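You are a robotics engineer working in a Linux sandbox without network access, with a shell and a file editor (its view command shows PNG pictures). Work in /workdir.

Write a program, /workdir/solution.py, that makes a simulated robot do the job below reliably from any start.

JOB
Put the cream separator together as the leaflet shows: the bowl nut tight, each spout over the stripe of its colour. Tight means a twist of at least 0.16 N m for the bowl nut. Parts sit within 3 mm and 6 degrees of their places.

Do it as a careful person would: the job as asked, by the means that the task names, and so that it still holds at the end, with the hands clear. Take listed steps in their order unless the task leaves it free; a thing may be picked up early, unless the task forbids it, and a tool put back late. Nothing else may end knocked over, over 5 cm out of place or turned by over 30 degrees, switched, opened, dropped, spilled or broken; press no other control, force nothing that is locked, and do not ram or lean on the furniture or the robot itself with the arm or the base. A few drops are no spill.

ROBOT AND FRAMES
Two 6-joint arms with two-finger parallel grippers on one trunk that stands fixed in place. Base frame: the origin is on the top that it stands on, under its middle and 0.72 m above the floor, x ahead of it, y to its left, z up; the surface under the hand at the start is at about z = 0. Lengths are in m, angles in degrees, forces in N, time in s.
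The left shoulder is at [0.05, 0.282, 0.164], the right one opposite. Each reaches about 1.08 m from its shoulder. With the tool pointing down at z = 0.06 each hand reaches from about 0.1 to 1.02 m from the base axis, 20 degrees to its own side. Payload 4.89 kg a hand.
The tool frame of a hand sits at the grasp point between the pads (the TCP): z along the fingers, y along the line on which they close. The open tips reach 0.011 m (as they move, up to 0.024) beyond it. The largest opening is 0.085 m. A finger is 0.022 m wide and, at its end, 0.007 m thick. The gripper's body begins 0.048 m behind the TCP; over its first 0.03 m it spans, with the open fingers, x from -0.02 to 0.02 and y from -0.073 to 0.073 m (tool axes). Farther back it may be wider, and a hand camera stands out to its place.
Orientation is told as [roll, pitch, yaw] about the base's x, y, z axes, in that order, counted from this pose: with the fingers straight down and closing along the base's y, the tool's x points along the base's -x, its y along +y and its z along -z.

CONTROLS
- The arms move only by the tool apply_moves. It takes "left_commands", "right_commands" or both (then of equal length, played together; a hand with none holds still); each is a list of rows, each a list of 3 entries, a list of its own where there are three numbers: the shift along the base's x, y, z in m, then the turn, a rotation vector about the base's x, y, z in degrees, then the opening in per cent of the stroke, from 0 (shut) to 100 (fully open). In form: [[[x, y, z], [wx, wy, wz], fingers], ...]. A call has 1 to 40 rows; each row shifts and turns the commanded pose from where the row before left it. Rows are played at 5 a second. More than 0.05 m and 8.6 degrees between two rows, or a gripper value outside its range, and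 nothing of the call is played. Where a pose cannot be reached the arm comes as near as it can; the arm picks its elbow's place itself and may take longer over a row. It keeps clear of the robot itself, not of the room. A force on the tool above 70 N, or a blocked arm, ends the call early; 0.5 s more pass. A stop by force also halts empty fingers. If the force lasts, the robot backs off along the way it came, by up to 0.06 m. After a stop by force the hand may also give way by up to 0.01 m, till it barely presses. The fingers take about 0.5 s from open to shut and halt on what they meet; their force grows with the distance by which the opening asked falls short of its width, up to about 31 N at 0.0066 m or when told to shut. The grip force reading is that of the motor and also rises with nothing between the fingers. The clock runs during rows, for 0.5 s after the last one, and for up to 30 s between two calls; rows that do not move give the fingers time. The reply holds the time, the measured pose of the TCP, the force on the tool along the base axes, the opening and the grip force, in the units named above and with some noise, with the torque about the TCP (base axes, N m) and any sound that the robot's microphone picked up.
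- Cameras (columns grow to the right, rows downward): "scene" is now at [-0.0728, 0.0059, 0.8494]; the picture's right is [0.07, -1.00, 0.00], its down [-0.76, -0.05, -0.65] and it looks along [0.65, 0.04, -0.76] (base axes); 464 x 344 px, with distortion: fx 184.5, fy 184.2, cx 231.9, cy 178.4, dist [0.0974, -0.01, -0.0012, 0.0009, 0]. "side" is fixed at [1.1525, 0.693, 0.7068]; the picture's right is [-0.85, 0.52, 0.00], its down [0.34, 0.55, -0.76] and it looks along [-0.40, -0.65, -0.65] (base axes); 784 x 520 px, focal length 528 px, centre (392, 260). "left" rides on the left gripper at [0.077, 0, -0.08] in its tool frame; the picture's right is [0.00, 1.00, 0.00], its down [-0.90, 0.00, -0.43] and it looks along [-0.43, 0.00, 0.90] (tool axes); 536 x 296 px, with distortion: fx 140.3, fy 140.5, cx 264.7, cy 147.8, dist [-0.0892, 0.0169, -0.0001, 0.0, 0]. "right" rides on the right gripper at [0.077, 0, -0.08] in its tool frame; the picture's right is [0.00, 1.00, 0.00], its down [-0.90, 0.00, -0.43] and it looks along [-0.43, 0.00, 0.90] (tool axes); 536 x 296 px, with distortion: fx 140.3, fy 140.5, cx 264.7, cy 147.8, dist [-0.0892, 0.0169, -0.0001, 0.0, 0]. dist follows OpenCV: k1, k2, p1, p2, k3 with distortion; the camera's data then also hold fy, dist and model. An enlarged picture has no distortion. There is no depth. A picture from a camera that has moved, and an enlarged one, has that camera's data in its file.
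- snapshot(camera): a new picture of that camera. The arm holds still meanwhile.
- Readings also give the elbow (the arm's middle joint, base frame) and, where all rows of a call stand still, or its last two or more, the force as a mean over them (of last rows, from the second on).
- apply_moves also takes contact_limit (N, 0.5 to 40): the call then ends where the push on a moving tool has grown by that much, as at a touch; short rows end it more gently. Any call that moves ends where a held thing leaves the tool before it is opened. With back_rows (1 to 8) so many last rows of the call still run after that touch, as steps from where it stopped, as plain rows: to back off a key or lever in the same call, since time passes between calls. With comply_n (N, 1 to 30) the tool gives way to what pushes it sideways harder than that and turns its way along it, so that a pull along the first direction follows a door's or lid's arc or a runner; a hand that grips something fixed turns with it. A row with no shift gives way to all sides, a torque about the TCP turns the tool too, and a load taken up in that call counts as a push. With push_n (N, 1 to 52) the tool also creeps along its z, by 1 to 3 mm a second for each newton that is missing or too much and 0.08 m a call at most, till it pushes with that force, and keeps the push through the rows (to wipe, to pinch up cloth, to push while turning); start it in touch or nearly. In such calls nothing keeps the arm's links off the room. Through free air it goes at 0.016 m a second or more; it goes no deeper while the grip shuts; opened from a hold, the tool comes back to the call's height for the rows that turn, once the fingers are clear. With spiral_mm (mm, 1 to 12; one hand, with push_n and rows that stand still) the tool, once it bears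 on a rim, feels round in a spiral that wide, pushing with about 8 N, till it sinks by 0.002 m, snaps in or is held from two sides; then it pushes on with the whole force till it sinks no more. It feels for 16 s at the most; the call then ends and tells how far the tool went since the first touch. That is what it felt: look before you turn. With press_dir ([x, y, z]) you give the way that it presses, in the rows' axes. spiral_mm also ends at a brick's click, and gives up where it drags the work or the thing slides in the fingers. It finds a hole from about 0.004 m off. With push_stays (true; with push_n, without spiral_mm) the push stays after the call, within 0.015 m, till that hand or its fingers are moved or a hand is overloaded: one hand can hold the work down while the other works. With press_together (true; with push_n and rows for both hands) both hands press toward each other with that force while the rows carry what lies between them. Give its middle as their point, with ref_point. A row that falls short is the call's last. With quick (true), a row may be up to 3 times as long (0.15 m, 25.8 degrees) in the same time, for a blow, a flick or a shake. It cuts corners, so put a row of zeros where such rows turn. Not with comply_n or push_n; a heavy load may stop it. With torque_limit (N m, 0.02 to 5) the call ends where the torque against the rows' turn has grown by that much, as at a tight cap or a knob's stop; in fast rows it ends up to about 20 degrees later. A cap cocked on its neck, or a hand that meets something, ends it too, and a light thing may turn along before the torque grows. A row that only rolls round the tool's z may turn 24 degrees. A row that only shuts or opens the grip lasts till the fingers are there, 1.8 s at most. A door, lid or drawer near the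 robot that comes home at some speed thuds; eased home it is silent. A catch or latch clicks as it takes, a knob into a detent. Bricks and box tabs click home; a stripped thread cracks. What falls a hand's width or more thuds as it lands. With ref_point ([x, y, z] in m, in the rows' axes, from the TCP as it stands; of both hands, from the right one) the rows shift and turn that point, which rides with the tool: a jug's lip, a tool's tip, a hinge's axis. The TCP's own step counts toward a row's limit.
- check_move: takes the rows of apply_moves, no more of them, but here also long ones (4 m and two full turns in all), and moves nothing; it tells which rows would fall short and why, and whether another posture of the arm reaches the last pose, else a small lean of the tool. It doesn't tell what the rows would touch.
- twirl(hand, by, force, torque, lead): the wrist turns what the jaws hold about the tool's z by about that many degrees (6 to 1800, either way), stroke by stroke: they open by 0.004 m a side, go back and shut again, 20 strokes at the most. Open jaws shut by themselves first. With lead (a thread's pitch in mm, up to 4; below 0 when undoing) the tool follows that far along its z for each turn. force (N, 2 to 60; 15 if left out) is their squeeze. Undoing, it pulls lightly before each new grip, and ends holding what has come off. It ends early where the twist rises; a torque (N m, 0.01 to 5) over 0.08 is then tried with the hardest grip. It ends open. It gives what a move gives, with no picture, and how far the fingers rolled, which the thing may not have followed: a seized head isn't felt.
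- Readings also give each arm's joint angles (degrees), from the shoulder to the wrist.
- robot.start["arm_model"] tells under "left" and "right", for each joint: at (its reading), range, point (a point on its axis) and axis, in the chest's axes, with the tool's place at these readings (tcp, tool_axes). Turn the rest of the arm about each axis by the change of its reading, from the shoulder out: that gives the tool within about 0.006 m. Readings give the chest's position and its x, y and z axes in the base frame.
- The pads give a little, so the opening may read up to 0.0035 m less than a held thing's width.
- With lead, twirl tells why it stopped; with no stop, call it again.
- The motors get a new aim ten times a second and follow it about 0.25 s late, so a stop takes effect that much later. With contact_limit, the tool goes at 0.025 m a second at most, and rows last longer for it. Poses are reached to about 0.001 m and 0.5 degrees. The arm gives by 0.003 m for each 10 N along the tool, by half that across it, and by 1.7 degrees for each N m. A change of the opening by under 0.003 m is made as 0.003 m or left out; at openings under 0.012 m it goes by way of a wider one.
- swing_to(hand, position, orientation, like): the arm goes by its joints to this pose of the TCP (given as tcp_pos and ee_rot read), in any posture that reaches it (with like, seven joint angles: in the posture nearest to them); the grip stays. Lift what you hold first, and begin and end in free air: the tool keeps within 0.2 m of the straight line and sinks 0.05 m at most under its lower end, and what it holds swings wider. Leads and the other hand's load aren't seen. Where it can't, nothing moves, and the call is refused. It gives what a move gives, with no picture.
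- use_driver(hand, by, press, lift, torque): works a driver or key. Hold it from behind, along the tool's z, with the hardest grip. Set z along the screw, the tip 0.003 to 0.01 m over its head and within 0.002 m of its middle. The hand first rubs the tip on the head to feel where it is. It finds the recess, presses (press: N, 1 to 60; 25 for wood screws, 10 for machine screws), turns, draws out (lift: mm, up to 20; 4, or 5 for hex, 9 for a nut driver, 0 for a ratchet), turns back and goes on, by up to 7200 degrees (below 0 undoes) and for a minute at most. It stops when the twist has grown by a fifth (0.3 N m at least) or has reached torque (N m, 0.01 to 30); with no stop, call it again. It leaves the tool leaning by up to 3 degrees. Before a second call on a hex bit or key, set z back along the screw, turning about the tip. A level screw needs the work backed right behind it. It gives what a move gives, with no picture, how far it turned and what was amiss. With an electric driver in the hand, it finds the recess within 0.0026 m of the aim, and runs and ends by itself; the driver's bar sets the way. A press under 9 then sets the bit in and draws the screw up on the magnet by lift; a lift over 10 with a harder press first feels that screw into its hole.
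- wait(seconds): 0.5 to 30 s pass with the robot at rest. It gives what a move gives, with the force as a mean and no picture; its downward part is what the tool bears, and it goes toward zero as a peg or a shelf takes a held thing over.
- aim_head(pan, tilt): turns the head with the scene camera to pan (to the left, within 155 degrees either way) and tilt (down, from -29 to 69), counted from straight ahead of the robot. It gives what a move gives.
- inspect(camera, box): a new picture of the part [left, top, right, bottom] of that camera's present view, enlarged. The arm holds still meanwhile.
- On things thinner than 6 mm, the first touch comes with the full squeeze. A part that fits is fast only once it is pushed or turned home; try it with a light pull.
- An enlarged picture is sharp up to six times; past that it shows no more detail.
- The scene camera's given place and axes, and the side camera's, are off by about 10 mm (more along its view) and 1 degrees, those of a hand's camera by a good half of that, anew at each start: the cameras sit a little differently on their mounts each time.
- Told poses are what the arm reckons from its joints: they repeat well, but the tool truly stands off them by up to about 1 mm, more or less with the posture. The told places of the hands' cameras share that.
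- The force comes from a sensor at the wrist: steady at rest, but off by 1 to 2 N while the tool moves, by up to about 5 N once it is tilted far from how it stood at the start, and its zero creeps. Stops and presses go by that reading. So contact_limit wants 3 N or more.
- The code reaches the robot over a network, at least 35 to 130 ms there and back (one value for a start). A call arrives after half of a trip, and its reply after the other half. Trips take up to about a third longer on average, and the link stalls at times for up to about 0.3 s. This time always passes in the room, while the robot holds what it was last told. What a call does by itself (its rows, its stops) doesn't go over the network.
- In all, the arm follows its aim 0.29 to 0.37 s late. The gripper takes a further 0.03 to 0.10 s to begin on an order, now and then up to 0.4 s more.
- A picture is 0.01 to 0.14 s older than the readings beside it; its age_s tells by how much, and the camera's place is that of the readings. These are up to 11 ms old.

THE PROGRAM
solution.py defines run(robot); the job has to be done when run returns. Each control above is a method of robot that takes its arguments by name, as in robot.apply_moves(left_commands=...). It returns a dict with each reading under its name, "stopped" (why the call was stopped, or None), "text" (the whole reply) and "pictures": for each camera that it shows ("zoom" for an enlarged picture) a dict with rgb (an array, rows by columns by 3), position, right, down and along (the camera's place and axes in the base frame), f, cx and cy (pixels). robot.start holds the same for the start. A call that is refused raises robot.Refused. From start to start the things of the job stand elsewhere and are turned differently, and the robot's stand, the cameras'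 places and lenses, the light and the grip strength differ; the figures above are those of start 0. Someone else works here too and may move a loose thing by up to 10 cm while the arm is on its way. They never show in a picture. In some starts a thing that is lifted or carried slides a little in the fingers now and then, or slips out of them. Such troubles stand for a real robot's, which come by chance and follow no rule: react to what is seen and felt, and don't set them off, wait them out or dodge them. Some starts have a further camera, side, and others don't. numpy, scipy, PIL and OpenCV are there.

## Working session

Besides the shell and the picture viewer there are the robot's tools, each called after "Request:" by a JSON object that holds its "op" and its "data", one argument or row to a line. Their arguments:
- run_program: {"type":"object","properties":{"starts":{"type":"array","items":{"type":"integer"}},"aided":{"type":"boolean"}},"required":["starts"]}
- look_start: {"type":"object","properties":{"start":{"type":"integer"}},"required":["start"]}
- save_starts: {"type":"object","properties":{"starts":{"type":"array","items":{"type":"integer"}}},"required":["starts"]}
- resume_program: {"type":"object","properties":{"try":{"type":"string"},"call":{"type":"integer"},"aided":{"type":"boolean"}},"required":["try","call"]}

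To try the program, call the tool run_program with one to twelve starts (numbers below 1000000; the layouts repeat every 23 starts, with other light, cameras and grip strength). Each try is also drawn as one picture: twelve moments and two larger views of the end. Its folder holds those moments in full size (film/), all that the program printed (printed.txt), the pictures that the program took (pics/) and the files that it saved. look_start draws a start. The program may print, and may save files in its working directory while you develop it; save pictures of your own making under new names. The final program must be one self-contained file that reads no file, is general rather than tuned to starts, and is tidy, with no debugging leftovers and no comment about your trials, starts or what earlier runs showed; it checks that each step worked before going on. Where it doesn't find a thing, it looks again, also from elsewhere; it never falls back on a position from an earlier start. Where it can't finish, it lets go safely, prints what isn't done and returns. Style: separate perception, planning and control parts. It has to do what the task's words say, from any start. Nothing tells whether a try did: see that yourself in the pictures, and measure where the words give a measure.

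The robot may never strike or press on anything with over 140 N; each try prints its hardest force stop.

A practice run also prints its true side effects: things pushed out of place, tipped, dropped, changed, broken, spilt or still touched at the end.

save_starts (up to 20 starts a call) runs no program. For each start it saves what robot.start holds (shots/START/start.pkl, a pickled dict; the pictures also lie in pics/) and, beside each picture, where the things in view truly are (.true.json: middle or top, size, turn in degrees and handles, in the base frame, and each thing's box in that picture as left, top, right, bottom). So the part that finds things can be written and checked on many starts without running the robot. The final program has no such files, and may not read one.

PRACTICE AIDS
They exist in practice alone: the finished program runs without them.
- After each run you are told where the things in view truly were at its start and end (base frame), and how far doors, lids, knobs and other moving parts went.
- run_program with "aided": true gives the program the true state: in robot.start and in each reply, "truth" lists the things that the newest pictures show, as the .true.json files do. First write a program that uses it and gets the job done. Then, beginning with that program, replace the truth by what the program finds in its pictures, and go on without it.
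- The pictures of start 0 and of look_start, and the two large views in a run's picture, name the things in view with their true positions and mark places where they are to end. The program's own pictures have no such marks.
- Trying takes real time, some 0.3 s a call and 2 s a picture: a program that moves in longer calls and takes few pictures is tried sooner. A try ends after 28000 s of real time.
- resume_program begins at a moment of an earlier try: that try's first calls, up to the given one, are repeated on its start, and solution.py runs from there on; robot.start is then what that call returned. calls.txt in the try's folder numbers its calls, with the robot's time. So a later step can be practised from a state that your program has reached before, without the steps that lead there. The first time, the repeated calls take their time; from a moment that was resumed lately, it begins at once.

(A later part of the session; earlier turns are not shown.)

```bash
cd /workdir && cat src/40_scene* src/50_arm*
```

```text
# --------------------------------------------------------------------------- perception: the scene

SEEN = 0.24
ENOUGH_EDGE = 25
STRIPE_WIDTH = 32
STRIPE_RINGS = ((0.0595, 0.063, 2), (0.058, 0.066, 1.5), (0.053, 0.0702, 0), (0.0505, 0.0702, 0))


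@dataclass(eq=False)
class Thing:
    """A thing where it was last seen. It is lost once a picture shows that it is no longer there.
    Its misses are the tool's poses in grips that failed."""
    kind: Kind
    pose: Pose
    lost: bool = False
    misses: list = field(default_factory=list)

    @property
    def solid(self):
        return self.kind.shape, self.pose

    @property
    def middle(self):
        return self.pose.out(self.kind.body.middle)

    @property
    def points(self):
        return self.pose.out(self.kind.shape.skin)

    def clashes(self, other):
        """Whether the two cannot both be where they are thought to be."""
        apart = gap(self.middle, other.middle)
        return apart < 0.012 or (apart < 0.25 and other.kind.shape.distance(
            other.pose.into(self.pose.out(self.kind.body.skin))).min() < -0.0015)


def hues(colours):
    logs = np.log(colours + 8)
    return logs[..., [0, 2]] - logs[..., [1]]


def framing(views, point):
    return [view for view in views if view.frames(point, -15)] or views


def lying(shape, middle, direction, tilt):
    R = turn("z", direction) @ turn("y", tilt)
    return Pose(middle - R @ shape.middle, R)


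def squared(kind, pose):
    """The same pose, with a turn about the part's own axis that does not depend on how it was found."""
    if kind.has_tube:
        return pose
    if pose.tilt < 45:
        return Pose(pose.p, between(UP, pose.axis))
    return Pose(pose.p, turn("z", heading(pose.axis)) @ turn("y", pose.tilt))


def rest_leeway(kind, pose):
    return spread(4, 6, 6) if pose.tilt > 1 else spread((4, 4, 1.2), 0, 4 * kind.has_tube)


def rated(views, kind, found, others=()):
    """A fit whose support also counts how well the colour matches, and that each piece is there."""
    support, pose = found.support, found.pose
    for part in kind.shape.parts if len(kind.shape.pieces) > 1 else ():
        piece = fit(views, part, pose, spread(0.2), [(kind.shape, pose), *others], reach=0.0005)
        if piece.count > found.count / 5:
            support = min(support, np.sqrt(found.support * piece.support))
    colours = np.vstack([view.colours(kind.shape, pose, others) for view in views])
    off = np.linalg.norm(np.median(hues(colours), axis=0) - kind.hue) if len(colours) else 1.0
    return Fit(squared(kind, pose), support * np.exp(-0.5 * (max(0.0, off - 0.12) / 0.14) ** 2), found.count)


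def fit_standing(views, kind, rough):
    """The fit of an upright thing near a rough pose; of a spout, with the tube where the pictures show it."""
    leeway = rest_leeway(kind, rough)
    if kind.has_tube:
        place = fit(views, kind.body, rough, leeway, reach=0.004).pose.p
        rough = max((Pose(place, turn("z", yaw)) for yaw in range(0, 360, 2)),
                    key=lambda at: scan(views, kind.shape.parts[1], at, np.zeros((1, 3)), 0.003, [(kind.shape, at)])[0])
    return fit(views, kind.shape, rough, leeway, reach=0.004)


def fit_lying_stopper(views, rough):
    """The fit of the stopper near a rough pose: on the board, on the table or across the board's edge."""
    middle = rough.out(STOPPER.middle) * [1, 1, 0]
    poses = [lying(STOPPER, middle + UP * height, heading(rough.axis) + off, tilt) for off in (-6, 0, 6, 174, 180, 186)
             for tilt, height in ((84, 0.009), (84, 0.019), (75, 0.015), (95, 0.015))]
    return locate(views, STOPPER, poses, (0.02, 0.02, 0), rest_leeway(stopper, rough), step=0.002)


def find_leaflet(views):
    poses = [Pose((0.55, -0.35, 0), turn("z", yaw) @ turn("y", -30)) for yaw in range(-12, 13, 4)]
    shifts = lattice((0.12, 0.25, 0), 0.005)
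    scores = np.array([scan(views, LEAFLET, pose, shifts, 0.005) for pose in poses])
    k, j = np.unravel_index(scores.argmax(), scores.shape)
    return fit(views, LEAFLET, poses[k].shifted(shifts[j]), spread((10, 10, 1), 1, 3), reach=0.006)


def find_stripes(views, stand, solids):
    """The headings of the blue and the yellow stripe on the stand's red shoulder, or None."""
    outward = np.array([level(degrees) for degrees in range(360)])
    fading, blueness = np.zeros((2, 360)), np.zeros((2, 360))
    for view, (radius, height, slope) in product(views, STRIPE_RINGS):
        points, normals = stand.p + outward * radius + UP * height, unit(outward * slope + UP)
        shown = view.visible(points + normals * 0.001, normals, solids)
        shown &= (unit(view.camera.p - points) * normals).sum(1) > 0.2
        red, blue = hues(sample(view.rgb, view.project(points))).T
        blueness += [blue * shown, shown]
        for k in (1, 2, 3):
            both = np.roll(shown, k) & np.roll(shown, -k)
            fading += [(np.roll(red, k) - np.roll(red, -k)) * both, both]
    fading, blueness = (total / np.maximum(count, 1) for total, count in (fading, blueness))
    sides = np.maximum([np.roll(fading, STRIPE_WIDTH // 2), -np.roll(fading, -STRIPE_WIDTH // 2)], 0)
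    scores = np.sqrt(sides.prod(0))
    first = scores.argmax()
    second = (scores * (np.abs(wrap(np.arange(360) - first)) > STRIPE_WIDTH)).argmax()
    (less, yellow), (more, blue) = sorted((np.roll(blueness, 12 - k)[:25].mean(), k) for k in (first, second))
    return {milk_spout: blue, cream_spout: yellow} if scores[second] > 0.07 and more - less > 0.08 else None


def find_held(views, thing, tool, held_point, others):
    """The fit of a thing in the fingers, which may have slid there or turned about the held point."""
    frame = Pose(tool.out(held_point), tool.R)
    for span, swings in ((0.005, (-4, 0, 4)), (0.016, range(-30, 31, 6))):
        poses = [frame * Pose(R=turn("y", swing)) * frame.inverse() * thing.pose for swing in swings]
        found = locate(views, thing.kind.shape, poses, (span,) * 3, spread((3, 1.5, 3), (2.5, 5), 3), others, frame)
        if found.support > 1.5 * SEEN:
            break
    return found


class Scene:
    """What is known of the table: the loose things, the stack from the stand up, and what never moves."""

    def __init__(self):
        self.loose, self.stack, self.perches, self.furniture = [], [], [], {}
        self.board, self.spots, self.stripes = None, [], None

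    def solids(self, *without):
        return self.perches + [thing.solid for thing in self.stack + self.loose if thing not in without]

    def is_free(self, thing, but=None):
        return not any(thing.clashes(other) for other in self.stack + self.loose if other is not but and not other.lost)

    def lacks(self, kind):
        return sum(thing.kind is kind for thing in self.loose + self.stack) < kind.count

    def candidates(self, views, kind, region, heights=(), but=None):
        """The likeliest free places of a kind of thing in a region, the best first."""
        choices = [[Pose(UP * height)] for height in {kind.height, *heights}]
        if kind is stopper:
            choices.append([lying(STOPPER, UP * 0.015, direction, 84) for direction in range(0, 360, 15)])
        found = []
        for rests in choices:
            wanted = kind.count + 5 + len(rests) // 3
            for rough in sweep(views, kind.body, rests, region, wanted, lambda pose: self.is_free(Thing(kind, pose), but)):
                near = framing(views, rough.out(kind.body.middle))
                one = fit_lying_stopper(near, rough) if rough.tilt > 45 else fit_standing(near, kind, rough)
                found.append(rated(near, kind, one))
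        return sorted(found, key=lambda one: -one.support)

    def add_loose(self, views, kinds, region):
        """Adds the things of some kinds that the pictures show and that are not known yet."""
        offers = [(found, kind) for kind in kinds if self.lacks(kind) for found in self.candidates(views, kind, region)]
        for found, kind in sorted(offers, key=lambda offer: -offer[0].support):
            thing = Thing(kind, found.pose)
            if found.support > SEEN and self.lacks(kind) and self.is_free(thing):
                self.loose.append(thing)
                if kind.perch:
                    self.perches.append((kind.perch, Pose((*thing.pose.p[:2], BOARD))))

    def mark_stand(self, views, region):
        """Whether one of the pictures, which need not agree closely, shows the stand; it then begins the stack."""
        fits = [found for view in views for found in self.candidates([view], base, region)[:1] if found.count > 6 * ENOUGH_EDGE]
        best = max(fits, key=lambda found: found.support, default=None)
        if best and best.support > 1.3 * SEEN:
            self.stack = [Thing(base, Pose((*best.pose.p[:2], BOARD)))]
        return bool(self.stack)

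    def mark_dasher(self, views, region):
        """Whether the pictures show the dasher in a region."""
        found = [found for found in self.candidates(views, dasher, region)[:1] if found.support > SEEN]
        if found:
            self.furniture[DASHER_BLADES] = found[0].pose
        return bool(found)

    def mark_leaflet(self, views):
        """Whether the pictures show the leaflet standing."""
        found = views and find_leaflet(views)
        if found and found.support > SEEN:
            self.furniture[LEAFLET_ROOM] = found.pose
        return LEAFLET_ROOM in self.furniture

    def mark_board(self):
        """Takes the ground between the things for the board, and keeps the arms off the rest of the table."""
        places = np.array([thing.pose.p for thing in self.stack + self.loose])
        outline = cv2.convexHull(places[:, :2].astype(np.float32))
        self.spots = [spot for spot in self.stack[0].pose.p + lattice((0.5, 0.8, 0), 0.03)
                      if cv2.pointPolygonTest(outline, spot[:2].tolist(), True) > 0.015]
        self.board = Block(places.min(0) - [0.15, 0.08, 0], places.max(0) + [0.08, 0.1, 0])
        for low, high in (((0.19, -0.19, 0), (0.33, 0.26, 0.125)), ((0.3, self.board.high[1] + 0.05, 0), (1.1, 1.2, 0.16))):
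            self.furniture[Shape(Block(low, high), spacing=0.1)] = Pose()

    def confirm(self, views, thing, span=0.008):
        """Whether the pictures show a thing near its place, which is then set right; None if they can't tell."""
        kind, others = thing.kind, self.solids(thing)
        found = locate(views, kind.shape, [thing.pose], (span, span, 0), rest_leeway(kind, thing.pose), others)
        if found.count < ENOUGH_EDGE:
            return None
        found = rated(views, kind, found, others)
        if found.support > SEEN:
            thing.pose = found.pose
        return bool(found.support > SEEN)

    def search(self, views, thing, region):
        """Whether the pictures show a lost thing somewhere in a region, where it is then taken to be."""
        best = Fit(thing.pose, SEEN, 0)
        for found in self.candidates(views, thing.kind, region, (0.0, BOARD), thing):
            there = Thing(thing.kind, found.pose)
            found.support *= 0.7 ** sum(gap(there.middle, miss.p) < 0.03 for miss in thing.misses)
            if found.support > best.support and self.is_free(there, thing):
                best = found
        thing.pose, thing.lost = best.pose, not best.count
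        return not thing.lost

    def sight_stack(self, views, mouth, others):
        """Whether the pictures show the stack round a point near its place, which is then set right."""
        origin = self.stack[0].pose
        shape = Shape(*((solid, origin.inverse() * thing.pose * place)
                        for thing in self.stack for solid, place in thing.kind.shape.pieces), spacing=0.02)
        found = locate(views, shape, [origin], (0.004, 0.004, 0), spread((1.5, 1.5, 0.7)), others, Pose(mouth))
        if found.count < ENOUGH_EDGE or found.support < SEEN:
            return False
        for thing in self.stack:
            thing.pose = thing.pose.shifted(found.pose.p - origin.p)
        return True

    def take_seat(self, views, thing, seat):
        """Whether the pictures show a thing on its seat; it then joins the stack. Else it is taken to be
        where they show it, or lost."""
        kind = thing.kind
        found = locate(views, kind.shape, [seat.raised(0.007)], (0.002, 0.002, 0.009),
                       spread((1.2, 1.2, 4), 4, 4 * kind.has_tube), self.solids(thing))
        pose, height = squared(kind, found.pose), found.pose.p[2] - seat.p[2]
        thing.lost = found.support < SEEN or height < -0.0025
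        thing.pose = seat if thing.lost else pose
        if thing.lost or height > 0.002 or gap(pose.p, seat.p) > 0.0025 or pose.tilt > 3.5 or abs(wrap(pose.yaw - seat.yaw)) > 3.5:
            return False
        thing.pose = Pose(seat.p, turn("z", pose.yaw))
        self.loose.remove(thing)
        self.stack.append(thing)
        return True

    def seat(self, step):
        """The pose that a step's part is to end in."""
        onto = next(thing for thing in self.stack if thing.kind is step.onto)
        yaw = self.stripes[step.kind] if step.kind.has_tube else 0
        return Pose((*onto.pose.p[:2], self.stack[0].pose.p[2] + step.seat), turn("z", yaw))

    def part(self, step):
        """The loose thing that a step is to be done with, or None."""
        things = [thing for thing in self.loose if thing.kind is step.kind]
        return min(things, key=lambda thing: (thing.lost, gap(thing.pose.p, self.stack[0].pose.p)), default=None)

    def ahead(self, step):
        """The scene as it will be when a step's turn has come."""
        later = copy(self)
        later.stack = list(self.stack)
        for earlier in STEPS[len(self.stack) - 1:STEPS.index(step)]:
            later.loose = [thing for thing in later.loose if thing is not later.part(earlier)]
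            later.stack.append(Thing(earlier.kind, later.seat(earlier)))
        return later
# --------------------------------------------------------------------------- planning: the arms

SPARE_REACH = 0.008


class Arm:
    """The kinematics of one arm with its elbow up, measured off the robot's own model."""

    def __init__(self, model, chest):
        point, axis = np.array(model["point"]) + chest, np.array(model["axis"])
        self.root, side = point[0], axis[1]
        centre = point[5] + axis[5] * ((point[6] - point[5]) @ axis[5])
        flat = point - np.outer((point - self.root) @ side, side)
        self.upper, self.fore = np.linalg.norm(flat[3] - flat[1]), np.linalg.norm(flat[4] - flat[3])
        self.upper_offset, self.fore_offset, self.offset = (np.array([point[1], point[3], centre]) - self.root) @ side
        self.wrist = np.linalg.norm(centre - point[5])
        self.hand = np.linalg.norm(np.array(model["tcp"]) + chest - centre)
        self.roll_range = model["range"][6][1] - 5

    def bearing(self, tool):
        """The heading of the arm's plane with the tool at that pose."""
        centre = tool.p - tool.axis * self.hand - self.root
        return heading(centre) - np.degrees(np.arcsin(np.clip(self.offset / np.hypot(*centre[:2]), -1, 1)))

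    def posture(self, tool):
        """The links as (one end, other end, radius), the wrist's roll and the reach that is left."""
        bearing = self.bearing(tool)
        out, side = level(bearing), level(bearing + 90)
        centre = tool.p - tool.axis * self.hand
        across = np.cross(tool.axis, side)
        forward = unit(across)
        wrist = centre - forward * self.wrist
        target = wrist - side * self.offset - self.root
        span = np.linalg.norm(target)
        spare = self.upper + self.fore - span if np.linalg.norm(across) > 0.4 and span > 0.3 else -1.0
        opening = np.arccos(np.clip((self.upper ** 2 + span ** 2 - self.fore ** 2) / (2 * self.upper * span), -1, 1))
        rise = np.arctan2(target[2], target @ out) + opening
        elbow = self.root + self.upper * (out * np.cos(rise) + UP * np.sin(rise))
        inner = side * np.sign(self.offset)
        links = [(self.root + side * self.upper_offset, elbow + side * self.upper_offset, 0.056),
                 (elbow + side * self.upper_offset + inner * 0.02, elbow, 0.062),
                 (elbow + side * self.fore_offset, self.root + target + side * self.fore_offset, 0.045),
                 (self.root + target - inner * 0.02, wrist, 0.047),
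                 (wrist - forward * 0.02, centre, 0.047),
                 (centre - tool.axis * 0.02, tool.p - tool.axis * 0.125, 0.047)]
        roll = np.degrees(np.arctan2(-tool.R[:, 1] @ forward, tool.R[:, 1] @ np.cross(forward, tool.axis)))
        return links, roll, spare

    def strain(self, tool):
        """A cost for a pose that grows as the arm nears the end of its reach or of its roll."""
        _, roll, spare = self.posture(tool)
        if spare < SPARE_REACH or abs(roll) > self.roll_range - 8:
            return np.inf
        return max(0.0, 1 - spare / 0.05) * 2 + (roll / self.roll_range) ** 4

    def glide(self, a, b, shift=0.045, swing=8.0):
        """Tool poses after a up to b, turning the way round that the wrist's range allows."""
        ends = np.array([tool_angles(a.R), tool_angles(b.R)])
        for angles, tool in zip(ends, (a, b)):
            straight = self.bearing(tool) + self.posture(tool)[1]
            angles[0] = straight + wrap(angles[0] - straight)
        turning = np.linalg.norm(ends[1] - ends[0])
        count = max(1, int(np.ceil(max(np.linalg.norm(b.p - a.p) / shift, turning / swing) - 1e-9)))
        return [Pose(a.p + (b.p - a.p) * s, tool_axes(*(ends[0] + (ends[1] - ends[0]) * s)))
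                for s in np.arange(1, count + 1) / count]
```

```bash
cd /workdir && cat src/55_room* src/60_plan*
```

```text
# --------------------------------------------------------------------------- planning: free space

CLOSE, WIDE = 0.002, 0.014
TRAVEL_FLOOR = 0.10


@lru_cache(maxsize=None)
def gripper_points(millimetres):
    """Points on the gripper at an opening, each with the room that it needs beyond that of the pads."""
    blocks = finger_blocks(millimetres * MM) + HOUSING
    skins = [block.surface(0.005 if k < 4 else 0.009)[0] for k, block in enumerate(blocks)]
    needs = [np.full(len(skin), 0.0 if k < 4 else 0.002 if k < 11 else 0.005) for k, skin in enumerate(skins)]
    return np.vstack(skins), np.concatenate(needs)


def link_balls(links):
    """Balls, as centres and radii, that fill an arm's links."""
    chains = [np.linspace(a, b, int(np.linalg.norm(b - a) / 0.025) + 2) for a, b, _ in links]
    return np.vstack(chains), np.concatenate([np.full(len(chain), link[2]) for chain, link in zip(chains, links)])


def load_points(shape, held):
    """Some points on a shape that is held at a pose in the tool's frame."""
    return held.out(shape.skin[::len(shape.skin) // 500 + 1])


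class Room:
    """What one arm has to keep clear of: solids as (shape, pose), the table top and the other arm's links.
    It travels above all that stands loose on the table, since that may have been moved."""

    def __init__(self, arm, solids, other):
        self.arm, self.solids, self.other = arm, solids, link_balls(other)

    def _clearance(self, points, needs, enough, floor):
        least = min(enough, (points[:, 2] - needs).min() - floor)
        low, high = points.min(0) - needs.max() - enough, points.max(0) + needs.max() + enough
        for shape, pose in self.solids:
            if least < 0:
                break
            middle = pose.out(shape.middle)
            if (middle > low - shape.radius).all() and (middle < high + shape.radius).all():
                inside = pose.into(points)
                reach = (needs + least)[:, None]
                near = ((inside > shape.bounds.low - reach) & (inside < shape.bounds.high + reach)).all(1)
                if near.any():
                    least = min(least, (shape.distance(inside[near]) - needs[near]).min())
        return least

    def arm_room(self, tool, enough=CLOSE):
        """The least free space round the arm's links; -1 if the arm can't be there."""
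        links, roll, spare = self.arm.posture(tool)
        if spare < SPARE_REACH or abs(roll) > self.arm.roll_range:
            return -1.0
        centres, radii = link_balls(links)
        apart = np.linalg.norm(centres[:, None] - self.other[0], axis=2) - radii[:, None] - self.other[1]
        return self._clearance(centres, radii, enough, 0.0) if apart.min() > WIDE else -1.0

    def clearance(self, tool, width, load=None, enough=WIDE, floor=0.0):
        """The least free space round the gripper and the points that it carries; -1 if the arm can't be there."""
        if self.arm_room(tool) < CLOSE:
            return -1.0
        points, needs = gripper_points(round(width / MM))
        if load is not None:
            points, needs = np.vstack([points, load]), np.pad(needs, (0, len(load)))
        return self._clearance(tool.out(points), needs, enough, floor)

    def roomy(self, tool, width, load=None, margin=WIDE):
        """Whether the hand can travel through a pose."""
        return self.clearance(tool, width, load, margin, TRAVEL_FLOOR) >= margin

    def hover(self, tool, width, is_good, way=UP):
        """The nearest good pose on a free straight way off a pose, or None."""
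        for far in np.arange(0.008, 0.25, 0.008):
            there = tool.shifted(way * far)
            if self.clearance(there, width, None, CLOSE) < CLOSE:
                break
            if far > 0.03 and is_good(there):
                return there
        return None

    def above(self, tool, widths, load):
        """The lowest pose at or over a pose through which the hand can travel with its fingers at these widths."""
        poses = (tool.raised(rise) for rise in np.arange(0, 0.25, 0.008))
        return next((at for at in poses if all(self.roomy(at, width, load, WIDE - 0.002) for width in widths)), None)

    def passable(self, a, b, width, load):
        """Whether the straight way between two poses is free; its start is taken for granted."""
        path = self.arm.glide(a, b, 0.018, 8.0)
        return all(self.roomy(tool, width, load, WIDE - 0.003) for tool in path[::-4] + path)

    def route(self, a, b, width, load=None):
        """The corners of a short free way from a to b, or None."""
        nodes = [end.raised(rise) for end in (a, b) for rise in (0.04, 0.09, 0.15, 0.23)]
        halfway = self.arm.glide(a, b)
        for tool, (pull, inward), height in product((a, halfway[len(halfway) // 2], b), ((0.08, 0), (0.2, 0), (0.15, 0.12)),
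                                                    (0.2, 0.3, 0.42)):
            shift = -level(self.arm.bearing(tool)) * pull - [0, inward * np.sign(self.arm.root[1]), 0]
            nodes.append(Pose([*(tool.p + shift)[:2], height], tool.R))
        if self.passable(a, b, width, load):
            return [b]
        nodes = [b, a] + [node for node in nodes if self.roomy(node, width, load)]
        queue, came = [(0.0, 0.0, 1, 1)], {}
        while queue:
            _, cost, k, last = heapq.heappop(queue)
            if k in came or (k != last and not self.passable(nodes[last], nodes[k], width, load)):
                continue
            came[k] = last
            if k == 0:
                corners = []
                while k != 1:
                    corners, k = [nodes[k], *corners], came[k]
                return corners
            for j in set(range(len(nodes))) - set(came):
                further = cost + np.linalg.norm(nodes[j].p - nodes[k].p) + 0.05
                heapq.heappush(queue, (further + np.linalg.norm(nodes[j].p - b.p), further, j, k))
        return None

    def vantage(self, camera, target, distance, turned):
        """A free pose of the open hand from which its camera looks down on the target, and how far it
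        leans for that; or None. The hand is turned so far from the arm's bearing."""
        bearing = self.arm.bearing(Pose(target, DOWN))
        for lean, sideways in [(0, 0), *product((12, 24, 36), (0, -50, 50))]:
            R = spin(level(bearing + sideways - 90) * np.radians(lean)) @ tool_axes(bearing + turned)
            tool = Pose(target - R @ (turn("y", -15) @ UP * distance + camera.p), R)
            if self.roomy(tool, STROKE):
                return tool, lean
        return None
# --------------------------------------------------------------------------- planning: grips and transfers

OTHER = {"left": "right", "right": "left"}
PARKS = {"left": Pose((0.45, 0.42, 0.43), DOWN), "right": Pose((0.45, -0.29, 0.43), DOWN)}


@dataclass
class Stop:
    """A pose of the tool at a part, and the pose off it where its free travel ends and begins.
    The part has some drop left from there."""
    tool: Pose
    hover: Pose
    drop: float = 0.0
    cost: float = 0.0


@dataclass
class Transfer:
    """How a hand takes a thing from a start to a goal, which is a step's seat if a step is given.
    The hold is the tool's pose in the thing's frame."""
    side: str
    grip: Grip
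    point: np.ndarray
    hold: Pose
    pick: Stop
    place: Stop
    start: Pose
    goal: Pose
    step: Step


class Planner:
    """Chooses hands, grips and poses. While one hand works, the other is taken to be at its stand."""

    def __init__(self, scene, arms, stands=PARKS):
        self.scene, self.arms, self.stands = scene, arms, stands

    def beside(self, side, tool):
        """A planner for the time that one hand stays at a pose."""
        return Planner(self.scene, self.arms, {**self.stands, side: tool})

    def room(self, side, without=None, plus=()):
        other = self.stands[OTHER[side]]
        solids = self.scene.solids(without) + [*self.scene.furniture.items(), (OPEN_HAND, other), *plus]
        return Room(self.arms[side], solids, self.arms[OTHER[side]].posture(other)[0])

    def stop(self, side, thing, grip, pose, hold, drop=0.0):
        """The stop at which the hand takes or leaves a thing that is at a pose, or None. It may leave it
        up to some drop higher, where the fingers have room."""
        bare, full = self.room(side, thing), self.room(side, thing, [(thing.kind.shape, pose)])
        floor = min(pose.out(thing.kind.shape.skin)[:, 2].min(), BOARD) - 0.0025
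        for rise in np.arange(0, drop + 1e-6, 0.002):
            tool = (pose * hold).raised(rise)
            if all(bare.clearance(tool, width, None, CLOSE, floor) >= CLOSE for width in (grip.opening, grip.width)):
                break
        else:
            return None
        load = load_points(thing.kind.shape, hold.inverse())
        hover = bare.hover(tool, grip.opening, lambda at: bare.roomy(at, grip.width, load) and full.roomy(at, grip.opening))
        tight = 2 - (bare.clearance(tool.raised(0.006), grip.opening, None, 0.01) + bare.arm_room(tool, 0.01)) / 0.01
        return hover and Stop(tool, hover, rise, 2 * tight + 20 * rise)

    @staticmethod
    def holds(kind, final, spacing):
        """Ways to hold a kind of thing as (cost, grip, pitch, its holds all round)."""
        for rank, grip in enumerate(kind.grips):
            for (order, pitch), wall in product(enumerate(grip.pitches), (1, -1) if grip.radius else (1,)):
                holds = [grip.tool(azimuth, pitch, wall) for azimuth in range(0, 360, spacing)
                         if not kind.has_tube or abs(wrap(azimuth + 90 * wall)) > 40]
                if grip.fits or not final:
                    yield 1.5 * rank + 0.2 * order, grip, pitch, holds

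    def transfer(self, thing, start, goal, step=None):
        """The best way to take a thing from a start to a goal in one grip, or None. Grips like those
        that have missed are the last choice."""
        return self._transfer(thing, start, goal, step, 15) or self._transfer(thing, start, goal, step, 6)

    def _transfer(self, thing, start, goal, step, spacing):
        queue, ways, stops = [], [], {}
        for side, (cost, grip, pitch, holds) in product(self.arms, list(self.holds(thing.kind, step, spacing))):
            arm, screw = self.arms[side], step.screw if step else 0
            picks = [arm.strain(start * hold) + 3 * sum(np.trace(tool.R.T @ start.R @ hold.R) > 2.3 for tool in thing.misses)
                     for hold in holds]
            places = [arm.strain(goal * hold) if arm.posture(goal * hold)[1] - screw > -arm.roll_range else np.inf
                      for hold in holds]
            for (i, first), (j, second) in product(enumerate(picks), enumerate(places)):
                if first + second < np.inf and (i == j or not thing.kind.has_tube and goal.tilt < 45):
                    turning = np.arccos(np.clip((start * holds[i]).R[:, 1] @ (goal * holds[j]).R[:, 1], -1, 1))
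                    queue.append((cost + first + second + 0.15 * turning, len(ways), i, j, False))
            ways.append((side, grip, pitch, holds))
        heapq.heapify(queue)
        routes = 0
        while queue and routes < 6:
            cost, way, i, j, checked = heapq.heappop(queue)
            side, grip, pitch, holds = ways[way]
            for key, pose, drop in (((way, i, 0), start, 0.0), ((way, j, 1), goal, grip.drop)):
                if key not in stops:
                    stops[key] = self.stop(side, thing, grip, pose, holds[key[1]], drop)
                if not stops[key]:
                    break
            else:
                pick, place = stops[way, i, 0], stops[way, j, 1]
                if not checked:
                    heapq.heappush(queue, (cost + pick.cost + place.cost, way, i, j, True))
                    continue
                routes += 1
                if self.room(side, thing).route(pick.hover, place.hover, grip.width,
                                                load_points(thing.kind.shape, holds[i].inverse())):
                    turned = goal * holds[j] * holds[i].inverse()
                    return Transfer(side, grip, grip.point(pitch), holds[i], pick, place, start, turned, step)
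        return None

    def free_rests(self, thing):
        """Poses in which a thing can be set down on the board, at a few spots with the most room round them."""
        others = [other for other in self.scene.solids(thing)]
        spots = np.array(self.scene.spots)
        room = np.min([shape.distance(pose.into(spots + UP * 0.012)) for shape, pose in others], axis=0)
        far = np.linalg.norm(spots - self.scene.stack[0].pose.p + [0.1, 0, 0], axis=1)
        chosen = []
        for spot in spots[np.argsort(0.2 * far - np.minimum(room, thing.kind.shape.radius + 0.02))]:
            if len(chosen) < 4 and all(gap(spot, other) > 0.1 for other in chosen):
                chosen.append(spot)
        for spot, direction in product(chosen, (180, 90, 270, 0) if thing.kind.has_tube or thing.kind is stopper else (0,)):
            pose = Pose(spot, turn("z", direction))
            if thing.kind is stopper:
                pose = lying(STOPPER, spot + UP * 0.009, direction, 84)
            points = pose.out(thing.kind.shape.skin)
            if min(shape.distance(at.into(points)).min() for shape, at in others) > 0.008:
                yield pose

    def fitting(self, thing, step, start=None):
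        """The way to take a thing to its seat in one grip when its step's turn has come, or None."""
        then = self.scene.ahead(step)
        return Planner(then, self.arms).transfer(thing, start or thing.pose, then.seat(step), step)

    def relay(self, thing, step):
        """The way to move a thing to a place on the board from which it can be fitted, or None."""
        for rest in self.free_rests(thing):
            first = self.transfer(thing, thing.pose, rest)
            if first and self.fitting(thing, step, start=rest):
                return first
        return None

    def refuge(self, thing, way):
        """The way to set down a thing that is held: where it was taken from, or else elsewhere on the board."""
        origin = [way.start] if way.start.p[2] < 0.04 else []
        for rest, turned in product([*origin, *self.free_rests(thing)], (0, 45, -45, 90, -90, 135, -135, 180)):
            goal = rest if thing.kind.has_tube else rest * Pose(R=turn("z", turned))
            place = self.stop(way.side, thing, way.grip, goal, way.hold, way.grip.drop)
            if place:
                return replace(way, place=place, goal=goal, step=None)
        return None

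    def tightening(self, nut_thing, hood_thing):
        """The hand that holds the hood, its stop there and the other hand's stop at the nut; or None."""
        options = []
        for side, arm in self.arms.items():
            nut_hold = nut.grips[0].tool(self.arms[OTHER[side]].bearing(Pose(nut_thing.pose.p, DOWN)), 0)
            lowest = (Pose(nut_thing.pose.p) * nut_hold).raised(-NUT_RUN)
            room = self.beside(OTHER[side], lowest).room(side, None, [(TURNING_HAND, lowest)])
            for azimuth, pitch in product(range(0, 360, 6), HOOD_HOLD.pitches):
                tool = Pose(hood_thing.pose.p) * HOOD_HOLD.tool(azimuth, pitch)
                if arm.strain(tool) < np.inf and room.clearance(tool, STROKE, None, CLOSE) >= CLOSE:
                    options.append((arm.strain(tool) - 100 * room.arm_room(tool, 0.02), side, tool, nut_hold))
        for _, side, tool, nut_hold in sorted(options, key=lambda option: option[0]):
            room, then = self.room(side), self.beside(side, tool)
            ways = (unit(UP - tool.axis * slant) for slant in (0, 0.7))
            hover = next(filter(None, (room.hover(tool, STROKE, lambda at: room.roomy(at, STROKE), way) for way in ways)), None)
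            turner = hover and then.stop(OTHER[side], nut_thing, nut.grips[0], Pose(nut_thing.pose.p), nut_hold)
            if turner and room.route(PARKS[side], hover, STROKE) and then.room(OTHER[side]).route(
                    PARKS[OTHER[side]], turner.hover, nut.grips[0].opening):
                return side, Stop(tool, hover), turner
        return None
```

```bash
cd /workdir && cat src/70_hand* src/75_crew*
```

```text
# --------------------------------------------------------------------------- control: one hand

TOUCH = 4.0


class Trouble(Exception):
    """Something went otherwise than planned."""


class Hand:
    """An arm with its gripper and camera. While it holds a thing, held is that thing's pose in the tool's frame."""

    def __init__(self, robot, side, readings):
        self.robot, self.side, self.readings = robot, side, readings
        self.arm = Arm(readings["arm_model"][side], np.array(readings["chest position"]))
        self.lens = readings["pictures"][side]
        self.told_camera = self.pose.inverse() * View(self.lens).told
        self.mount, self.opening = Pose(), STROKE
        self.thing = self.held = self.way = None

    def reading(self, name):
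        return np.array(self.readings[f"{self.side}_{name}"])

    @property
    def pose(self):
        turned = Rotation.from_euler("xyz", self.reading("ee_rot"), degrees=True).as_matrix()
        return Pose(self.reading("tcp_pos"), turned @ DOWN)

    @property
    def width(self):
        return float(self.reading("gripper_width"))

    @property
    def load(self):
        return load_points(self.thing.kind.shape, self.held) if self.thing else None

    def call(self, control, **arguments):
        try:
            reply = getattr(self.robot, control)(**arguments)
        except self.robot.Refused as refusal:
            raise Trouble(f"the robot refused {control}: {refusal}") from refusal
        self.readings.update(reply)
        if self.thing:
            self.thing.pose = self.pose * self.held
        return reply

    def play(self, path, **limits):
        """Moves through the poses of a path, one to a row. Returns whether a limit ended it."""
        poses = [self.pose, *path]
        rows = [[(b.p - a.p).tolist(), Rotation.from_matrix(b.R @ a.R.T).as_rotvec(degrees=True).tolist(),
                 100 * self.opening / STROKE] for a, b in zip(poses, poses[1:])]
        for first in range(0, len(rows), 40):
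            reply = self.call("apply_moves", **{f"{self.side}_commands": rows[first:first + 40]}, **limits)
            if self.thing and not self.grips(self.way.grip, 0.005):
                self.thing.lost, self.thing = True, None
                raise Trouble("it slipped out of the fingers")
            if reply["stopped"] and limits and "asked" in reply["stopped"]:
                return True
            if reply["stopped"] or "out of reach" in reply["text"]:
                raise Trouble(f"the {self.side} arm stopped short: {reply['stopped'] or 'out of reach'}")
        return False

    def path(self, goals, step, pause):
        """The poses along straight lines from goal to goal, with some rows at rest at each corner."""
        path = [self.pose]
        for goal in goals:
            path += path[-1:] * pause * (len(path) > 1) + self.arm.glide(path[-1], goal, step)
        return path[1:] + path[-1:]

    def go(self, *goals, step=0.045):
        self.play(self.path(goals, step, 2))

    def feel(self, *goals):
        """Moves slowly, and returns whether it touched something on its way."""
        return self.play(self.path(goals, 0.005, 1), contact_limit=TOUCH)

    def rise(self, height):
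        self.go(self.pose.raised(height), step=0.02)

    def roll(self, degrees, lead=0.0, step=20, **limits):
        """Turns about the upright, rising by a lead for each turn. Returns whether a limit ended it."""
        start, count = self.pose, int(abs(degrees) / step - 1e-6) + 1
        path = [Pose(start.p + UP * lead * turned / 360, turn("z", turned) @ start.R)
                for turned in np.linspace(0, degrees, count + 1)[1:]]
        return self.play(path, **limits)

    def fingers(self, opening):
        if opening != self.opening:
            self.opening = opening
            self.play([self.pose])

    def grips(self, grip, tolerance=0.003):
        """Whether the fingers stand as they do on a part in that grip."""
        return max(0.0015, grip.width - tolerance - 0.001) < self.width < grip.width + tolerance

    def twist(self):
        """The torque with which the tool is turned back about the upright."""
        return float(np.mean([self.call("wait", seconds=0.5)[f"{self.side}_moment"][2] for _ in range(3)]))

    def pictures(self, *groups):
        """An enlarged picture of each group of points that is in the camera's view."""
        views = []
        for points in groups:
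            q = (self.pose * self.told_camera * self.mount).into(points)
            flat, (k1, k2) = q[:, :2] / np.maximum(q[:, 2:], 0.02), self.lens.get("dist", (0, 0))[:2]
            square = np.minimum((flat ** 2).sum(1, keepdims=True), 5)
            uv = flat * (1 + k1 * square + k2 * square ** 2) * self.lens["f"] + [self.lens["cx"], self.lens["cy"]]
            size = np.shape(self.lens["rgb"])[1::-1]
            low, high = np.clip(uv.min(0) - 5, 0, size), np.clip(uv.max(0) + 6, 0, size)
            if (high - low).min() >= 10 and q[:, 2].max() > 0.02:
                reply = self.call("inspect", camera=self.side, box=[int(x) for x in (*low, *high)])
                views.append(View(reply["pictures"]["zoom"], self.mount, self.pose, self.width))
        return views
# --------------------------------------------------------------------------- control: travelling and looking

SHOULDER_LOOKOUTS = (Pose((0.34, -0.15, 0.38), tool_axes(-100, 12)), Pose((0.36, -0.2, 0.36), tool_axes(-60, 0)))
LEAFLET_LOOKOUTS = (Pose((0.62, -0.28, 0.38), tool_axes(165, 15)), Pose((0.68, -0.22, 0.36), tool_axes(150, 20)))
BY_SHOULDER = Block((0.14, -0.42, 0.1), (0.30, -0.1, 0.16))
BY_LEAFLET = Block((0.35, -0.75, 0), (0.7, 0.1, 0.28))
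TABLE = Block((0.46, -0.68, 0), (1.04, 0.55, 0.05))
STRIPS = (("right", -0.30, -0.44), ("right", -0.12, -0.12), ("left", 0.06, 0.06), ("left", 0.33, 0.33))
TILES = ((0.64, 0.34, 5, (0.62, 0.80)), (0.84, 0.30, 20, (0.90,)))
CALIBRATION = ((0, 0.27), (-120, 0.17), (0, 0.16), (120, 0.17), (160, 0.25))


class Crew:
    """The two hands on their ways through free space."""

    def __init__(self, robot, scene):
        readings = dict(robot.start)
        self.hands = {side: Hand(robot, side, readings) for side in OTHER}
        self.planner = Planner(scene, {side: hand.arm for side, hand in self.hands.items()})

    def travel(self, hand, goal, opening=None):
        """Takes a hand to a pose, or as low over it as there is room. Returns whether there was a way."""
        other = self.hands[OTHER[hand.side]]
        room, load = self.planner.beside(other.side, other.pose).room(hand.side, hand.thing), hand.load
        width = opening or hand.width
        start, end = room.above(hand.pose, {hand.width, width}, load), room.above(goal, {width}, load)
        corners = start and end and room.route(start, end, width, load)
        if not corners:
            return False
        if start.p[2] > hand.pose.p[2]:
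            hand.go(start, step=0.02)
        hand.fingers(opening or hand.opening)
        hand.go(*corners)
        return True

    def is_parked(self, side):
        return np.linalg.norm(self.hands[side].pose.p - PARKS[side].p) < 0.005

    def park(self, side):
        return self.is_parked(side) or self.travel(self.hands[side], PARKS[side])

    def bring(self, side, goal, opening=STROKE):
        """Parks the other hand and takes this one to a pose. Returns whether there was a way."""
        return self.park(OTHER[side]) and self.travel(self.hands[side], goal, opening)


class Scout:
    """Takes the pictures that keep the scene up to date."""

    def __init__(self, crew, scene):
        self.crew, self.scene = crew, scene

    def views_from(self, side, lookout, *groups):
        return self.crew.hands[side].pictures(*groups) if self.crew.bring(side, lookout) else []

    def views_of(self, points, target, distance, turned, sides=OTHER):
        """A picture of some points, by the hand that looks down best on a target; none if neither gets there."""
        offers = []
        for side in sides:
            vantage = self.crew.planner.room(side).vantage(self.crew.hands[side].told_camera, target, distance, turned)
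            if vantage:
                offers.append((vantage[1] + 15 * self.crew.is_parked(side), side, vantage[0]))
        views = (self.views_from(side, tool, points) for _, side, tool in sorted(offers))
        return next(filter(None, views), [])

    def survey(self, offset=0.0):
        """Pictures of the whole table, for each hand."""
        views = {side: [] for side in OTHER}
        for (side, y, strip), (x, z, pitch, tiles) in product(STRIPS, TILES):
            groups = [Block((tile - 0.11, strip - 0.19, 0), (tile + 0.11, strip + 0.19, 0.05)).corners for tile in tiles]
            views[side] += self.views_from(side, Pose((x, y + offset, z), tool_axes(0, pitch)), *groups)
        return views

    def find_furniture(self):
        """Finds what stands in the right arm's way, and returns the pictures of the dasher and of the leaflet."""
        dasher_views, leaflet_views = [], []
        for lookout in SHOULDER_LOOKOUTS:
            dasher_views += self.views_from("right", lookout, BY_SHOULDER.corners)
            if self.scene.mark_dasher(dasher_views, BY_SHOULDER):
                dasher_views += self.crew.hands["right"].pictures(self.scene.furniture[DASHER_BLADES].out(DASHER.skin))
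                break
        for lookout in LEAFLET_LOOKOUTS:
            leaflet_views += self.views_from("right", lookout, BY_LEAFLET.corners)
            if self.scene.mark_leaflet(leaflet_views):
                return dasher_views, leaflet_views
        raise Trouble("the leaflet does not stand in sight, and may lie on the parts")

    def calibrate(self, hand):
        """Finds how a hand's camera sits, from pictures of the stand; returns those."""
        stand, views = self.scene.stack[0], []
        points = drum(stand.pose.p - UP * 0.005, 0.085, 0.09)
        for turned, distance in CALIBRATION:
            views += self.views_of(points, stand.pose.p + UP * 0.07, distance, turned, [hand.side])
        if len(views) < 3:
            raise Trouble(f"the {hand.side} hand cannot look at the stand from all sides")
        hand.mount, stand.pose = calibrate(views, BASE, stand.pose, hand.mount)
        return views

    def take_stock(self):
        """Finds the furniture, the stand with its stripes, and the parts."""
        scene, hands = self.scene, self.crew.hands
        for hand in hands.values():
            hand.rise(0.39 - hand.pose.p[2])
        dasher_views, leaflet_views = self.find_furniture()
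        views = {side: [] for side in OTHER}
        for offset in (0.0, 0.05):
            views = {side: views[side] + more for side, more in self.survey(offset).items()}
            if scene.mark_stand(views["left"] + views["right"], TABLE):
                break
        else:
            raise Trouble("the stand is not in sight")
        close = self.calibrate(hands["left"]) + self.calibrate(hands["right"])
        for side, group in (*views.items(), ("right", dasher_views + leaflet_views)):
            for view in group:
                view.mount(hands[side].mount)
        scene.mark_dasher(dasher_views, BY_SHOULDER)
        scene.mark_leaflet(leaflet_views)
        scene.add_loose(views["left"] + views["right"], ON_BOARD, TABLE)
        scene.mark_board()
        scene.add_loose(views["left"] + views["right"], [stopper], scene.board)
        scene.stripes = find_stripes(close, scene.stack[0].pose, scene.solids())
        for turned in (60, -60, 150):
            if not scene.stripes:
                close += self.views_of(scene.stack[0].points, scene.stack[0].middle, 0.2, turned)
                scene.stripes = find_stripes(close, scene.stack[0].pose, scene.solids())
        if not scene.stripes:
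            raise Trouble("the stripes on the stand cannot be made out")

    def find(self, thing):
        """Looks for a lost thing: round its last place from several sides, then all over the table."""
        spot, views = thing.middle * [1, 1, 0], []
        near = Block(spot - [0.14, 0.14, 0], spot + [0.14, 0.14, 0.05])
        for turned in (0, 120, -120):
            views += self.views_of(near.corners, spot, 0.3, turned)
            if len(views) > 1 and self.scene.search(views, thing, near):
                return
        self.scene.search(sum(self.survey().values(), views), thing, TABLE)

    def part(self, step):
        """The thing that a step is to be done with; it is looked for if its place is not known."""
        if not self.scene.part(step):
            self.scene.add_loose(sum(self.survey(0.05).values(), []), [step.kind], TABLE)
        thing = self.scene.part(step)
        if thing and thing.lost:
            self.find(thing)
        if not thing or thing.lost:
            raise Trouble("it is not in sight")
        return thing

    def check(self, hand, thing):
        """Sets a thing's place right by a close picture; it must still be there."""
        if self.scene.confirm(hand.pictures(thing.points), thing) is False:
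            thing.lost = True
            raise Trouble(f"the {thing.kind.name} is not where it was")

    def check_round(self, hand, thing):
        """Makes sure, from where a hand is, that the things round a thing have not been moved."""
        views = hand.pictures(drum(thing.middle * [1, 1, 0], 0.18, 0.05))
        for other in self.scene.loose:
            if other is not thing and not other.lost and gap(other.middle, thing.middle) < 0.19:
                place = other.pose
                if self.scene.confirm(views, other) is False and self.scene.confirm(hand.pictures(other.points), other) is False:
                    other.lost = True
                    self.find(other)
                    raise Trouble(f"the {other.kind.name} has been moved")
                if gap(other.pose.p, place.p) < 0.004:
                    other.pose = place
```

```bash
cd /workdir && cat src/80_fitter* src/90_job*
```

```text
# --------------------------------------------------------------------------- control: fitting the parts

NUDGES = [np.zeros(3)] + [level(degrees) * far for far, first in ((0.0012, 0), (0.0024, 30))
                          for degrees in np.array([0, 180, 120, 300, 240, 60]) + first]
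OVER_MOUTH = 0.006
SNUG, TIGHT, WELL_TIGHT = 0.07, 0.19, 0.23


class Fitter:
    """Picks parts up, sets them in their places and tightens the nut."""

    def __init__(self, crew, scout, scene):
        self.crew, self.scout, self.scene, self.planner = crew, scout, scene, crew.planner

    def bring(self, side, goal, opening):
        if not self.crew.bring(side, goal, opening):
            raise Trouble(f"the {side} hand has no free way")
        return self.crew.hands[side]

    @staticmethod
    def lower(hand, tool):
        """Brings a hand over a pose and down to it; returns whether it touched something."""
        over = Pose((*tool.p[:2], max(tool.p[2], hand.pose.p[2])), tool.R)
        return hand.feel(over, tool) if hand.pose.apart(over) > 0.001 else hand.feel(tool)

    def grasp(self, hand, tool, grip):
        """Lowers the open hand to a pose and shuts it on what should be there."""
        if self.lower(hand, tool) and hand.pose.p[2] > tool.p[2] + 0.002:
            raise Trouble("the fingers met something on their way")
        hand.fingers(grip.squeeze)
        if not hand.grips(grip):
            width = hand.width
            hand.fingers(grip.opening)
            raise Trouble(f"the fingers shut to {width / MM:.0f} mm, not to {grip.width / MM:.0f} mm")

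    def pick(self, thing, way):
        hand, planned = self.bring(way.side, way.pick.hover, way.grip.opening), thing.pose
        self.scout.check(hand, thing)
        self.scout.check_round(hand, thing)
        if planned.apart(thing.pose) > 0.004 and not self.planner.stop(way.side, thing, way.grip, thing.pose, way.hold):
            raise Trouble("it stands otherwise than it seemed to")
        hover, tool = hand.pose.p[2], thing.pose * way.hold
        over = tool.raised(max(0.02, thing.points[:, 2].max() - tool.out(way.point)[2] + way.grip.depth + 0.008))
        if hover > over.p[2] + 0.02:
            if self.lower(hand, over):
                raise Trouble("the hand met something on its way")
            self.scout.check(hand, thing)
        try:
            self.grasp(hand, thing.pose * way.hold, way.grip)
        except Trouble:
            thing.misses.append(hand.pose)
            raise
        hand.thing, hand.held, hand.way = thing, way.hold.inverse(), way
        hand.rise(hover - hand.pose.p[2])
        return hand

    def goal(self, way):
        return Pose(self.scene.seat(way.step).p, way.goal.R) if way.step else way.goal

    def sight_stack(self, hand, step, views=()):
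        mouth = self.scene.seat(step).raised(step.mouth - step.seat).p
        views = [*views, *hand.pictures(drum(mouth - UP * 0.03, 0.03 if step.onto is foot else 0.05, 0.03))]
        self.scene.sight_stack(views, mouth, [thing.solid for thing in self.scene.loose])

    def sight_load(self, hand):
        """Sets right by a picture how the thing sits in the fingers, and returns that picture."""
        views = hand.pictures(hand.thing.points)
        found = find_held(views, hand.thing, hand.pose, hand.way.point, self.scene.solids(hand.thing))
        if found.support > SEEN and found.count > ENOUGH_EDGE:
            hand.held, hand.thing.pose = hand.pose.inverse() * found.pose, found.pose
        return views

    def aim(self, hand, way):
        """The tool's pose that has the held thing at its goal, and how far over that it has to let go."""
        goal, R = self.goal(way), way.place.tool.R
        R = between((R @ hand.held.R)[:, 2], goal.axis) @ R
        if hand.thing.kind.has_tube:
            R = turn("z", wrap(goal.yaw - Pose(R=R @ hand.held.R).yaw)) @ R
        tool = Pose(goal.p - R @ hand.held.p, R)
        room = self.planner.room(hand.side, hand.thing)
        for drop in np.arange(way.place.drop, 1.5 * way.grip.drop + 1e-6, 0.002):
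            if room.clearance(tool.raised(drop), way.grip.opening, None, CLOSE, -0.004) > -0.001:
                return tool, drop
        raise Trouble("it has slid too far in the fingers")

    def line_up(self, hand, way, height):
        """Brings the held thing to a height over its goal, till the pictures show it there."""
        for look in range(5):
            views = self.sight_load(hand)
            if look and way.step and not way.step.blind:
                self.sight_stack(hand, way.step, views)
            tool, drop = self.aim(hand, way)
            tool = tool.raised(max(height, drop + 0.002))
            if look and hand.pose.apart(tool) < 0.0025:
                return
            if self.lower(hand, tool):
                hand.rise(0.01)
        raise Trouble("it cannot be lined up with its place")

    def place(self, hand, way):
        """Carries the held thing to its goal, lets it down there and lets go."""
        if not self.crew.travel(hand, way.place.hover):
            raise Trouble("there is no free way to carry it")
        hover = hand.pose.p[2]
        height = OVER_MOUTH + (way.step.mouth - way.step.seat if way.step else 0.015)
        for nudge in NUDGES:
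            self.line_up(hand, way, height)
            tool, drop = self.aim(hand, way)
            touched = self.lower(hand, tool.shifted(nudge).raised(drop or -0.004))
            if not touched or hand.pose.p[2] < tool.p[2] + drop + 0.003:
                break
            hand.rise(tool.p[2] + height - hand.pose.p[2] + 0.001)
        else:
            raise Trouble("it does not go into its place")
        if way.step and way.step.screw:
            hand.roll(-way.step.screw, THREAD_LEAD, torque_limit=SNUG)
        thing, hand.thing = hand.thing, None
        hand.fingers(way.grip.opening)
        thing.pose = squared(thing.kind, self.goal(way))
        hand.rise(max(0.02, hover - hand.pose.p[2]))

    def verify(self, hand, thing, step):
        """Makes sure by pictures that a thing sits on its seat, and counts it to the stack."""
        seat = self.scene.seat(step)
        points = seat.out(thing.kind.shape.skin)
        points = np.vstack([points, points + UP * 0.01])
        views = hand.pictures(points)
        for turned in (90, -90, None):
            if self.scene.take_seat(views, thing, seat):
                return
            if turned:
                thing.pose = seat
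                views += self.scout.views_of(points, seat.out(thing.kind.shape.middle), 0.22, turned)
        raise Trouble("it does not sit right")

    def move(self, thing, way):
        if way.step and way.step.blind:
            self.sight_stack(self.bring(way.side, way.place.tool.raised(0.04), way.grip.opening), way.step)
        hand = self.pick(thing, way)
        self.place(hand, way)
        if way.step:
            self.verify(hand, thing, way.step)

    def let_go(self):
        """Frees both hands; what one of them carries is set down on the board."""
        for hand in self.crew.hands.values():
            if hand.thing:
                way = self.planner.refuge(hand.thing, hand.way)
                if not way:
                    raise Trouble("there is no place to set it down")
                self.place(hand, way)
            elif hand.opening < hand.width - 0.002:
                hand.fingers(min(STROKE, hand.width + 0.015))

    def regrip(self, hand, place, end):
        """Lets go of the nut, rolls back to the end of the wrist's range and takes the nut anew.
        Returns the torque that is read with the fingers open."""
        grip = nut.grips[0]
        hand.fingers(grip.width + 0.009)
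        hand.roll(end - hand.arm.posture(hand.pose)[1], step=23)
        rest = hand.twist()
        self.grasp(hand, Pose(place, hand.pose.R), grip)
        return rest

    def screw(self, hand, place):
        """Turns the nut down stroke by stroke, and on till it is tight. Returns the torque that it reached."""
        end = hand.arm.roll_range - 10
        for _ in range(14):
            self.regrip(hand, place, end)
            snug = hand.roll(-2 * end, THREAD_LEAD, torque_limit=SNUG)
            place = (*place[:2], hand.pose.p[2])
            if snug:
                rest = self.regrip(hand, place, end)
                for _ in range(12):
                    hand.roll(-12, THREAD_LEAD)
                    twist = hand.twist() - rest
                    if twist > WELL_TIGHT:
                        break
                if twist > SNUG:
                    return twist
        raise Trouble("the nut turns without getting tight")

    def tighten(self):
        """One hand holds the bowl by its hood while the other turns the nut tight."""
        hood_thing, nut_thing = self.scene.stack[-2:]
        plan = self.planner.tightening(nut_thing, hood_thing)
        if not plan:
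            raise Trouble("there is no room to hold the bowl")
        side, hold, turning = plan
        holder = self.bring(side, hold.hover, STROKE)
        self.grasp(holder, hold.tool, HOOD_HOLD)
        turner = self.crew.hands[OTHER[side]]
        if not self.crew.travel(turner, turning.hover, nut.grips[0].opening):
            raise Trouble("there is no free way to the nut")
        twist = self.screw(turner, turning.tool.p)
        nut_thing.pose = nut_thing.pose.raised(turner.pose.p[2] - turning.tool.p[2])
        turner.fingers(nut.grips[0].opening)
        turner.rise(0.04)
        self.crew.park(turner.side)
        holder.fingers(STROKE)
        holder.go(hold.hover, step=0.02)
        if twist < TIGHT:
            raise Trouble(f"the nut reached only {twist:.2f} N m")
# --------------------------------------------------------------------------- the job

ATTEMPTS = 7


class Job:
    """Works through the leaflet's steps, and tries anew whatever goes wrong."""

    def __init__(self, robot):
        self.scene = Scene()
        self.crew = Crew(robot, self.scene)
        self.scout = Scout(self.crew, self.scene)
        self.fitter = Fitter(self.crew, self.scout, self.scene)
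        self.tight = False

    def insist(self, task, action):
        """Repeats an action till it says that the task is done."""
        for _ in range(ATTEMPTS):
            try:
                self.fitter.let_go()
                if action():
                    return
            except Trouble as trouble:
                print(f"{task}: {trouble}")
        raise Trouble(f"{task} failed again and again")

    def fetch_ahead(self, step):
        """Moves a later part to a better place, if the growing stack is about to put it out of reach."""
        planner = self.crew.planner
        for later in STEPS[STEPS.index(step) + 1:] if self.tight else ():
            thing = self.scene.part(later)
            if thing and not thing.lost and not planner.fitting(thing, later):
                way = planner.relay(thing, later)
                if way:
                    self.fitter.move(thing, way)

    def fit(self, step):
        """Fits a step's part, or else moves it to where it can be taken up for that."""
        self.fetch_ahead(step)
        thing, planner = self.scout.part(step), self.crew.planner
        way = planner.fitting(thing, step) or planner.relay(thing, step)
        if not way:
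            thing.lost = True
            raise Trouble("no hand can take it from where it is")
        self.fitter.move(thing, way)
        return way.step

    def tighten(self):
        self.fitter.tighten()
        self.tight = True
        return True

    def assemble(self):
        if not self.scene.stack:
            self.scout.take_stock()
        while len(self.scene.stack) <= len(STEPS):
            step = STEPS[len(self.scene.stack) - 1]
            if self.scene.stack[-1].kind is nut and not self.tight:
                self.insist("tightening the nut", self.tighten)
            else:
                self.insist(f"fitting the {step.kind.name}", lambda: self.fit(step))

    def withdraw(self):
        try:
            self.fitter.let_go()
            for side in OTHER:
                self.crew.park(side)
        except Trouble as trouble:
            print(f"withdrawing the hands: {trouble}")

    def report(self):
        undone = [f"the {step.kind.name} is not fitted" for step in STEPS[max(len(self.scene.stack) - 1, 0):]]
        undone += ["the nut is not tight"] * (not self.tight)
        print(f"Not done: {'; '.join(dict.fromkeys(undone))}." if undone else "The separator is together.")


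def run(robot):
    job = Job(robot)
    try:
        job.assemble()
    except Trouble as trouble:
        print(f"Giving up: {trouble}")
    job.withdraw()
    job.report()
```

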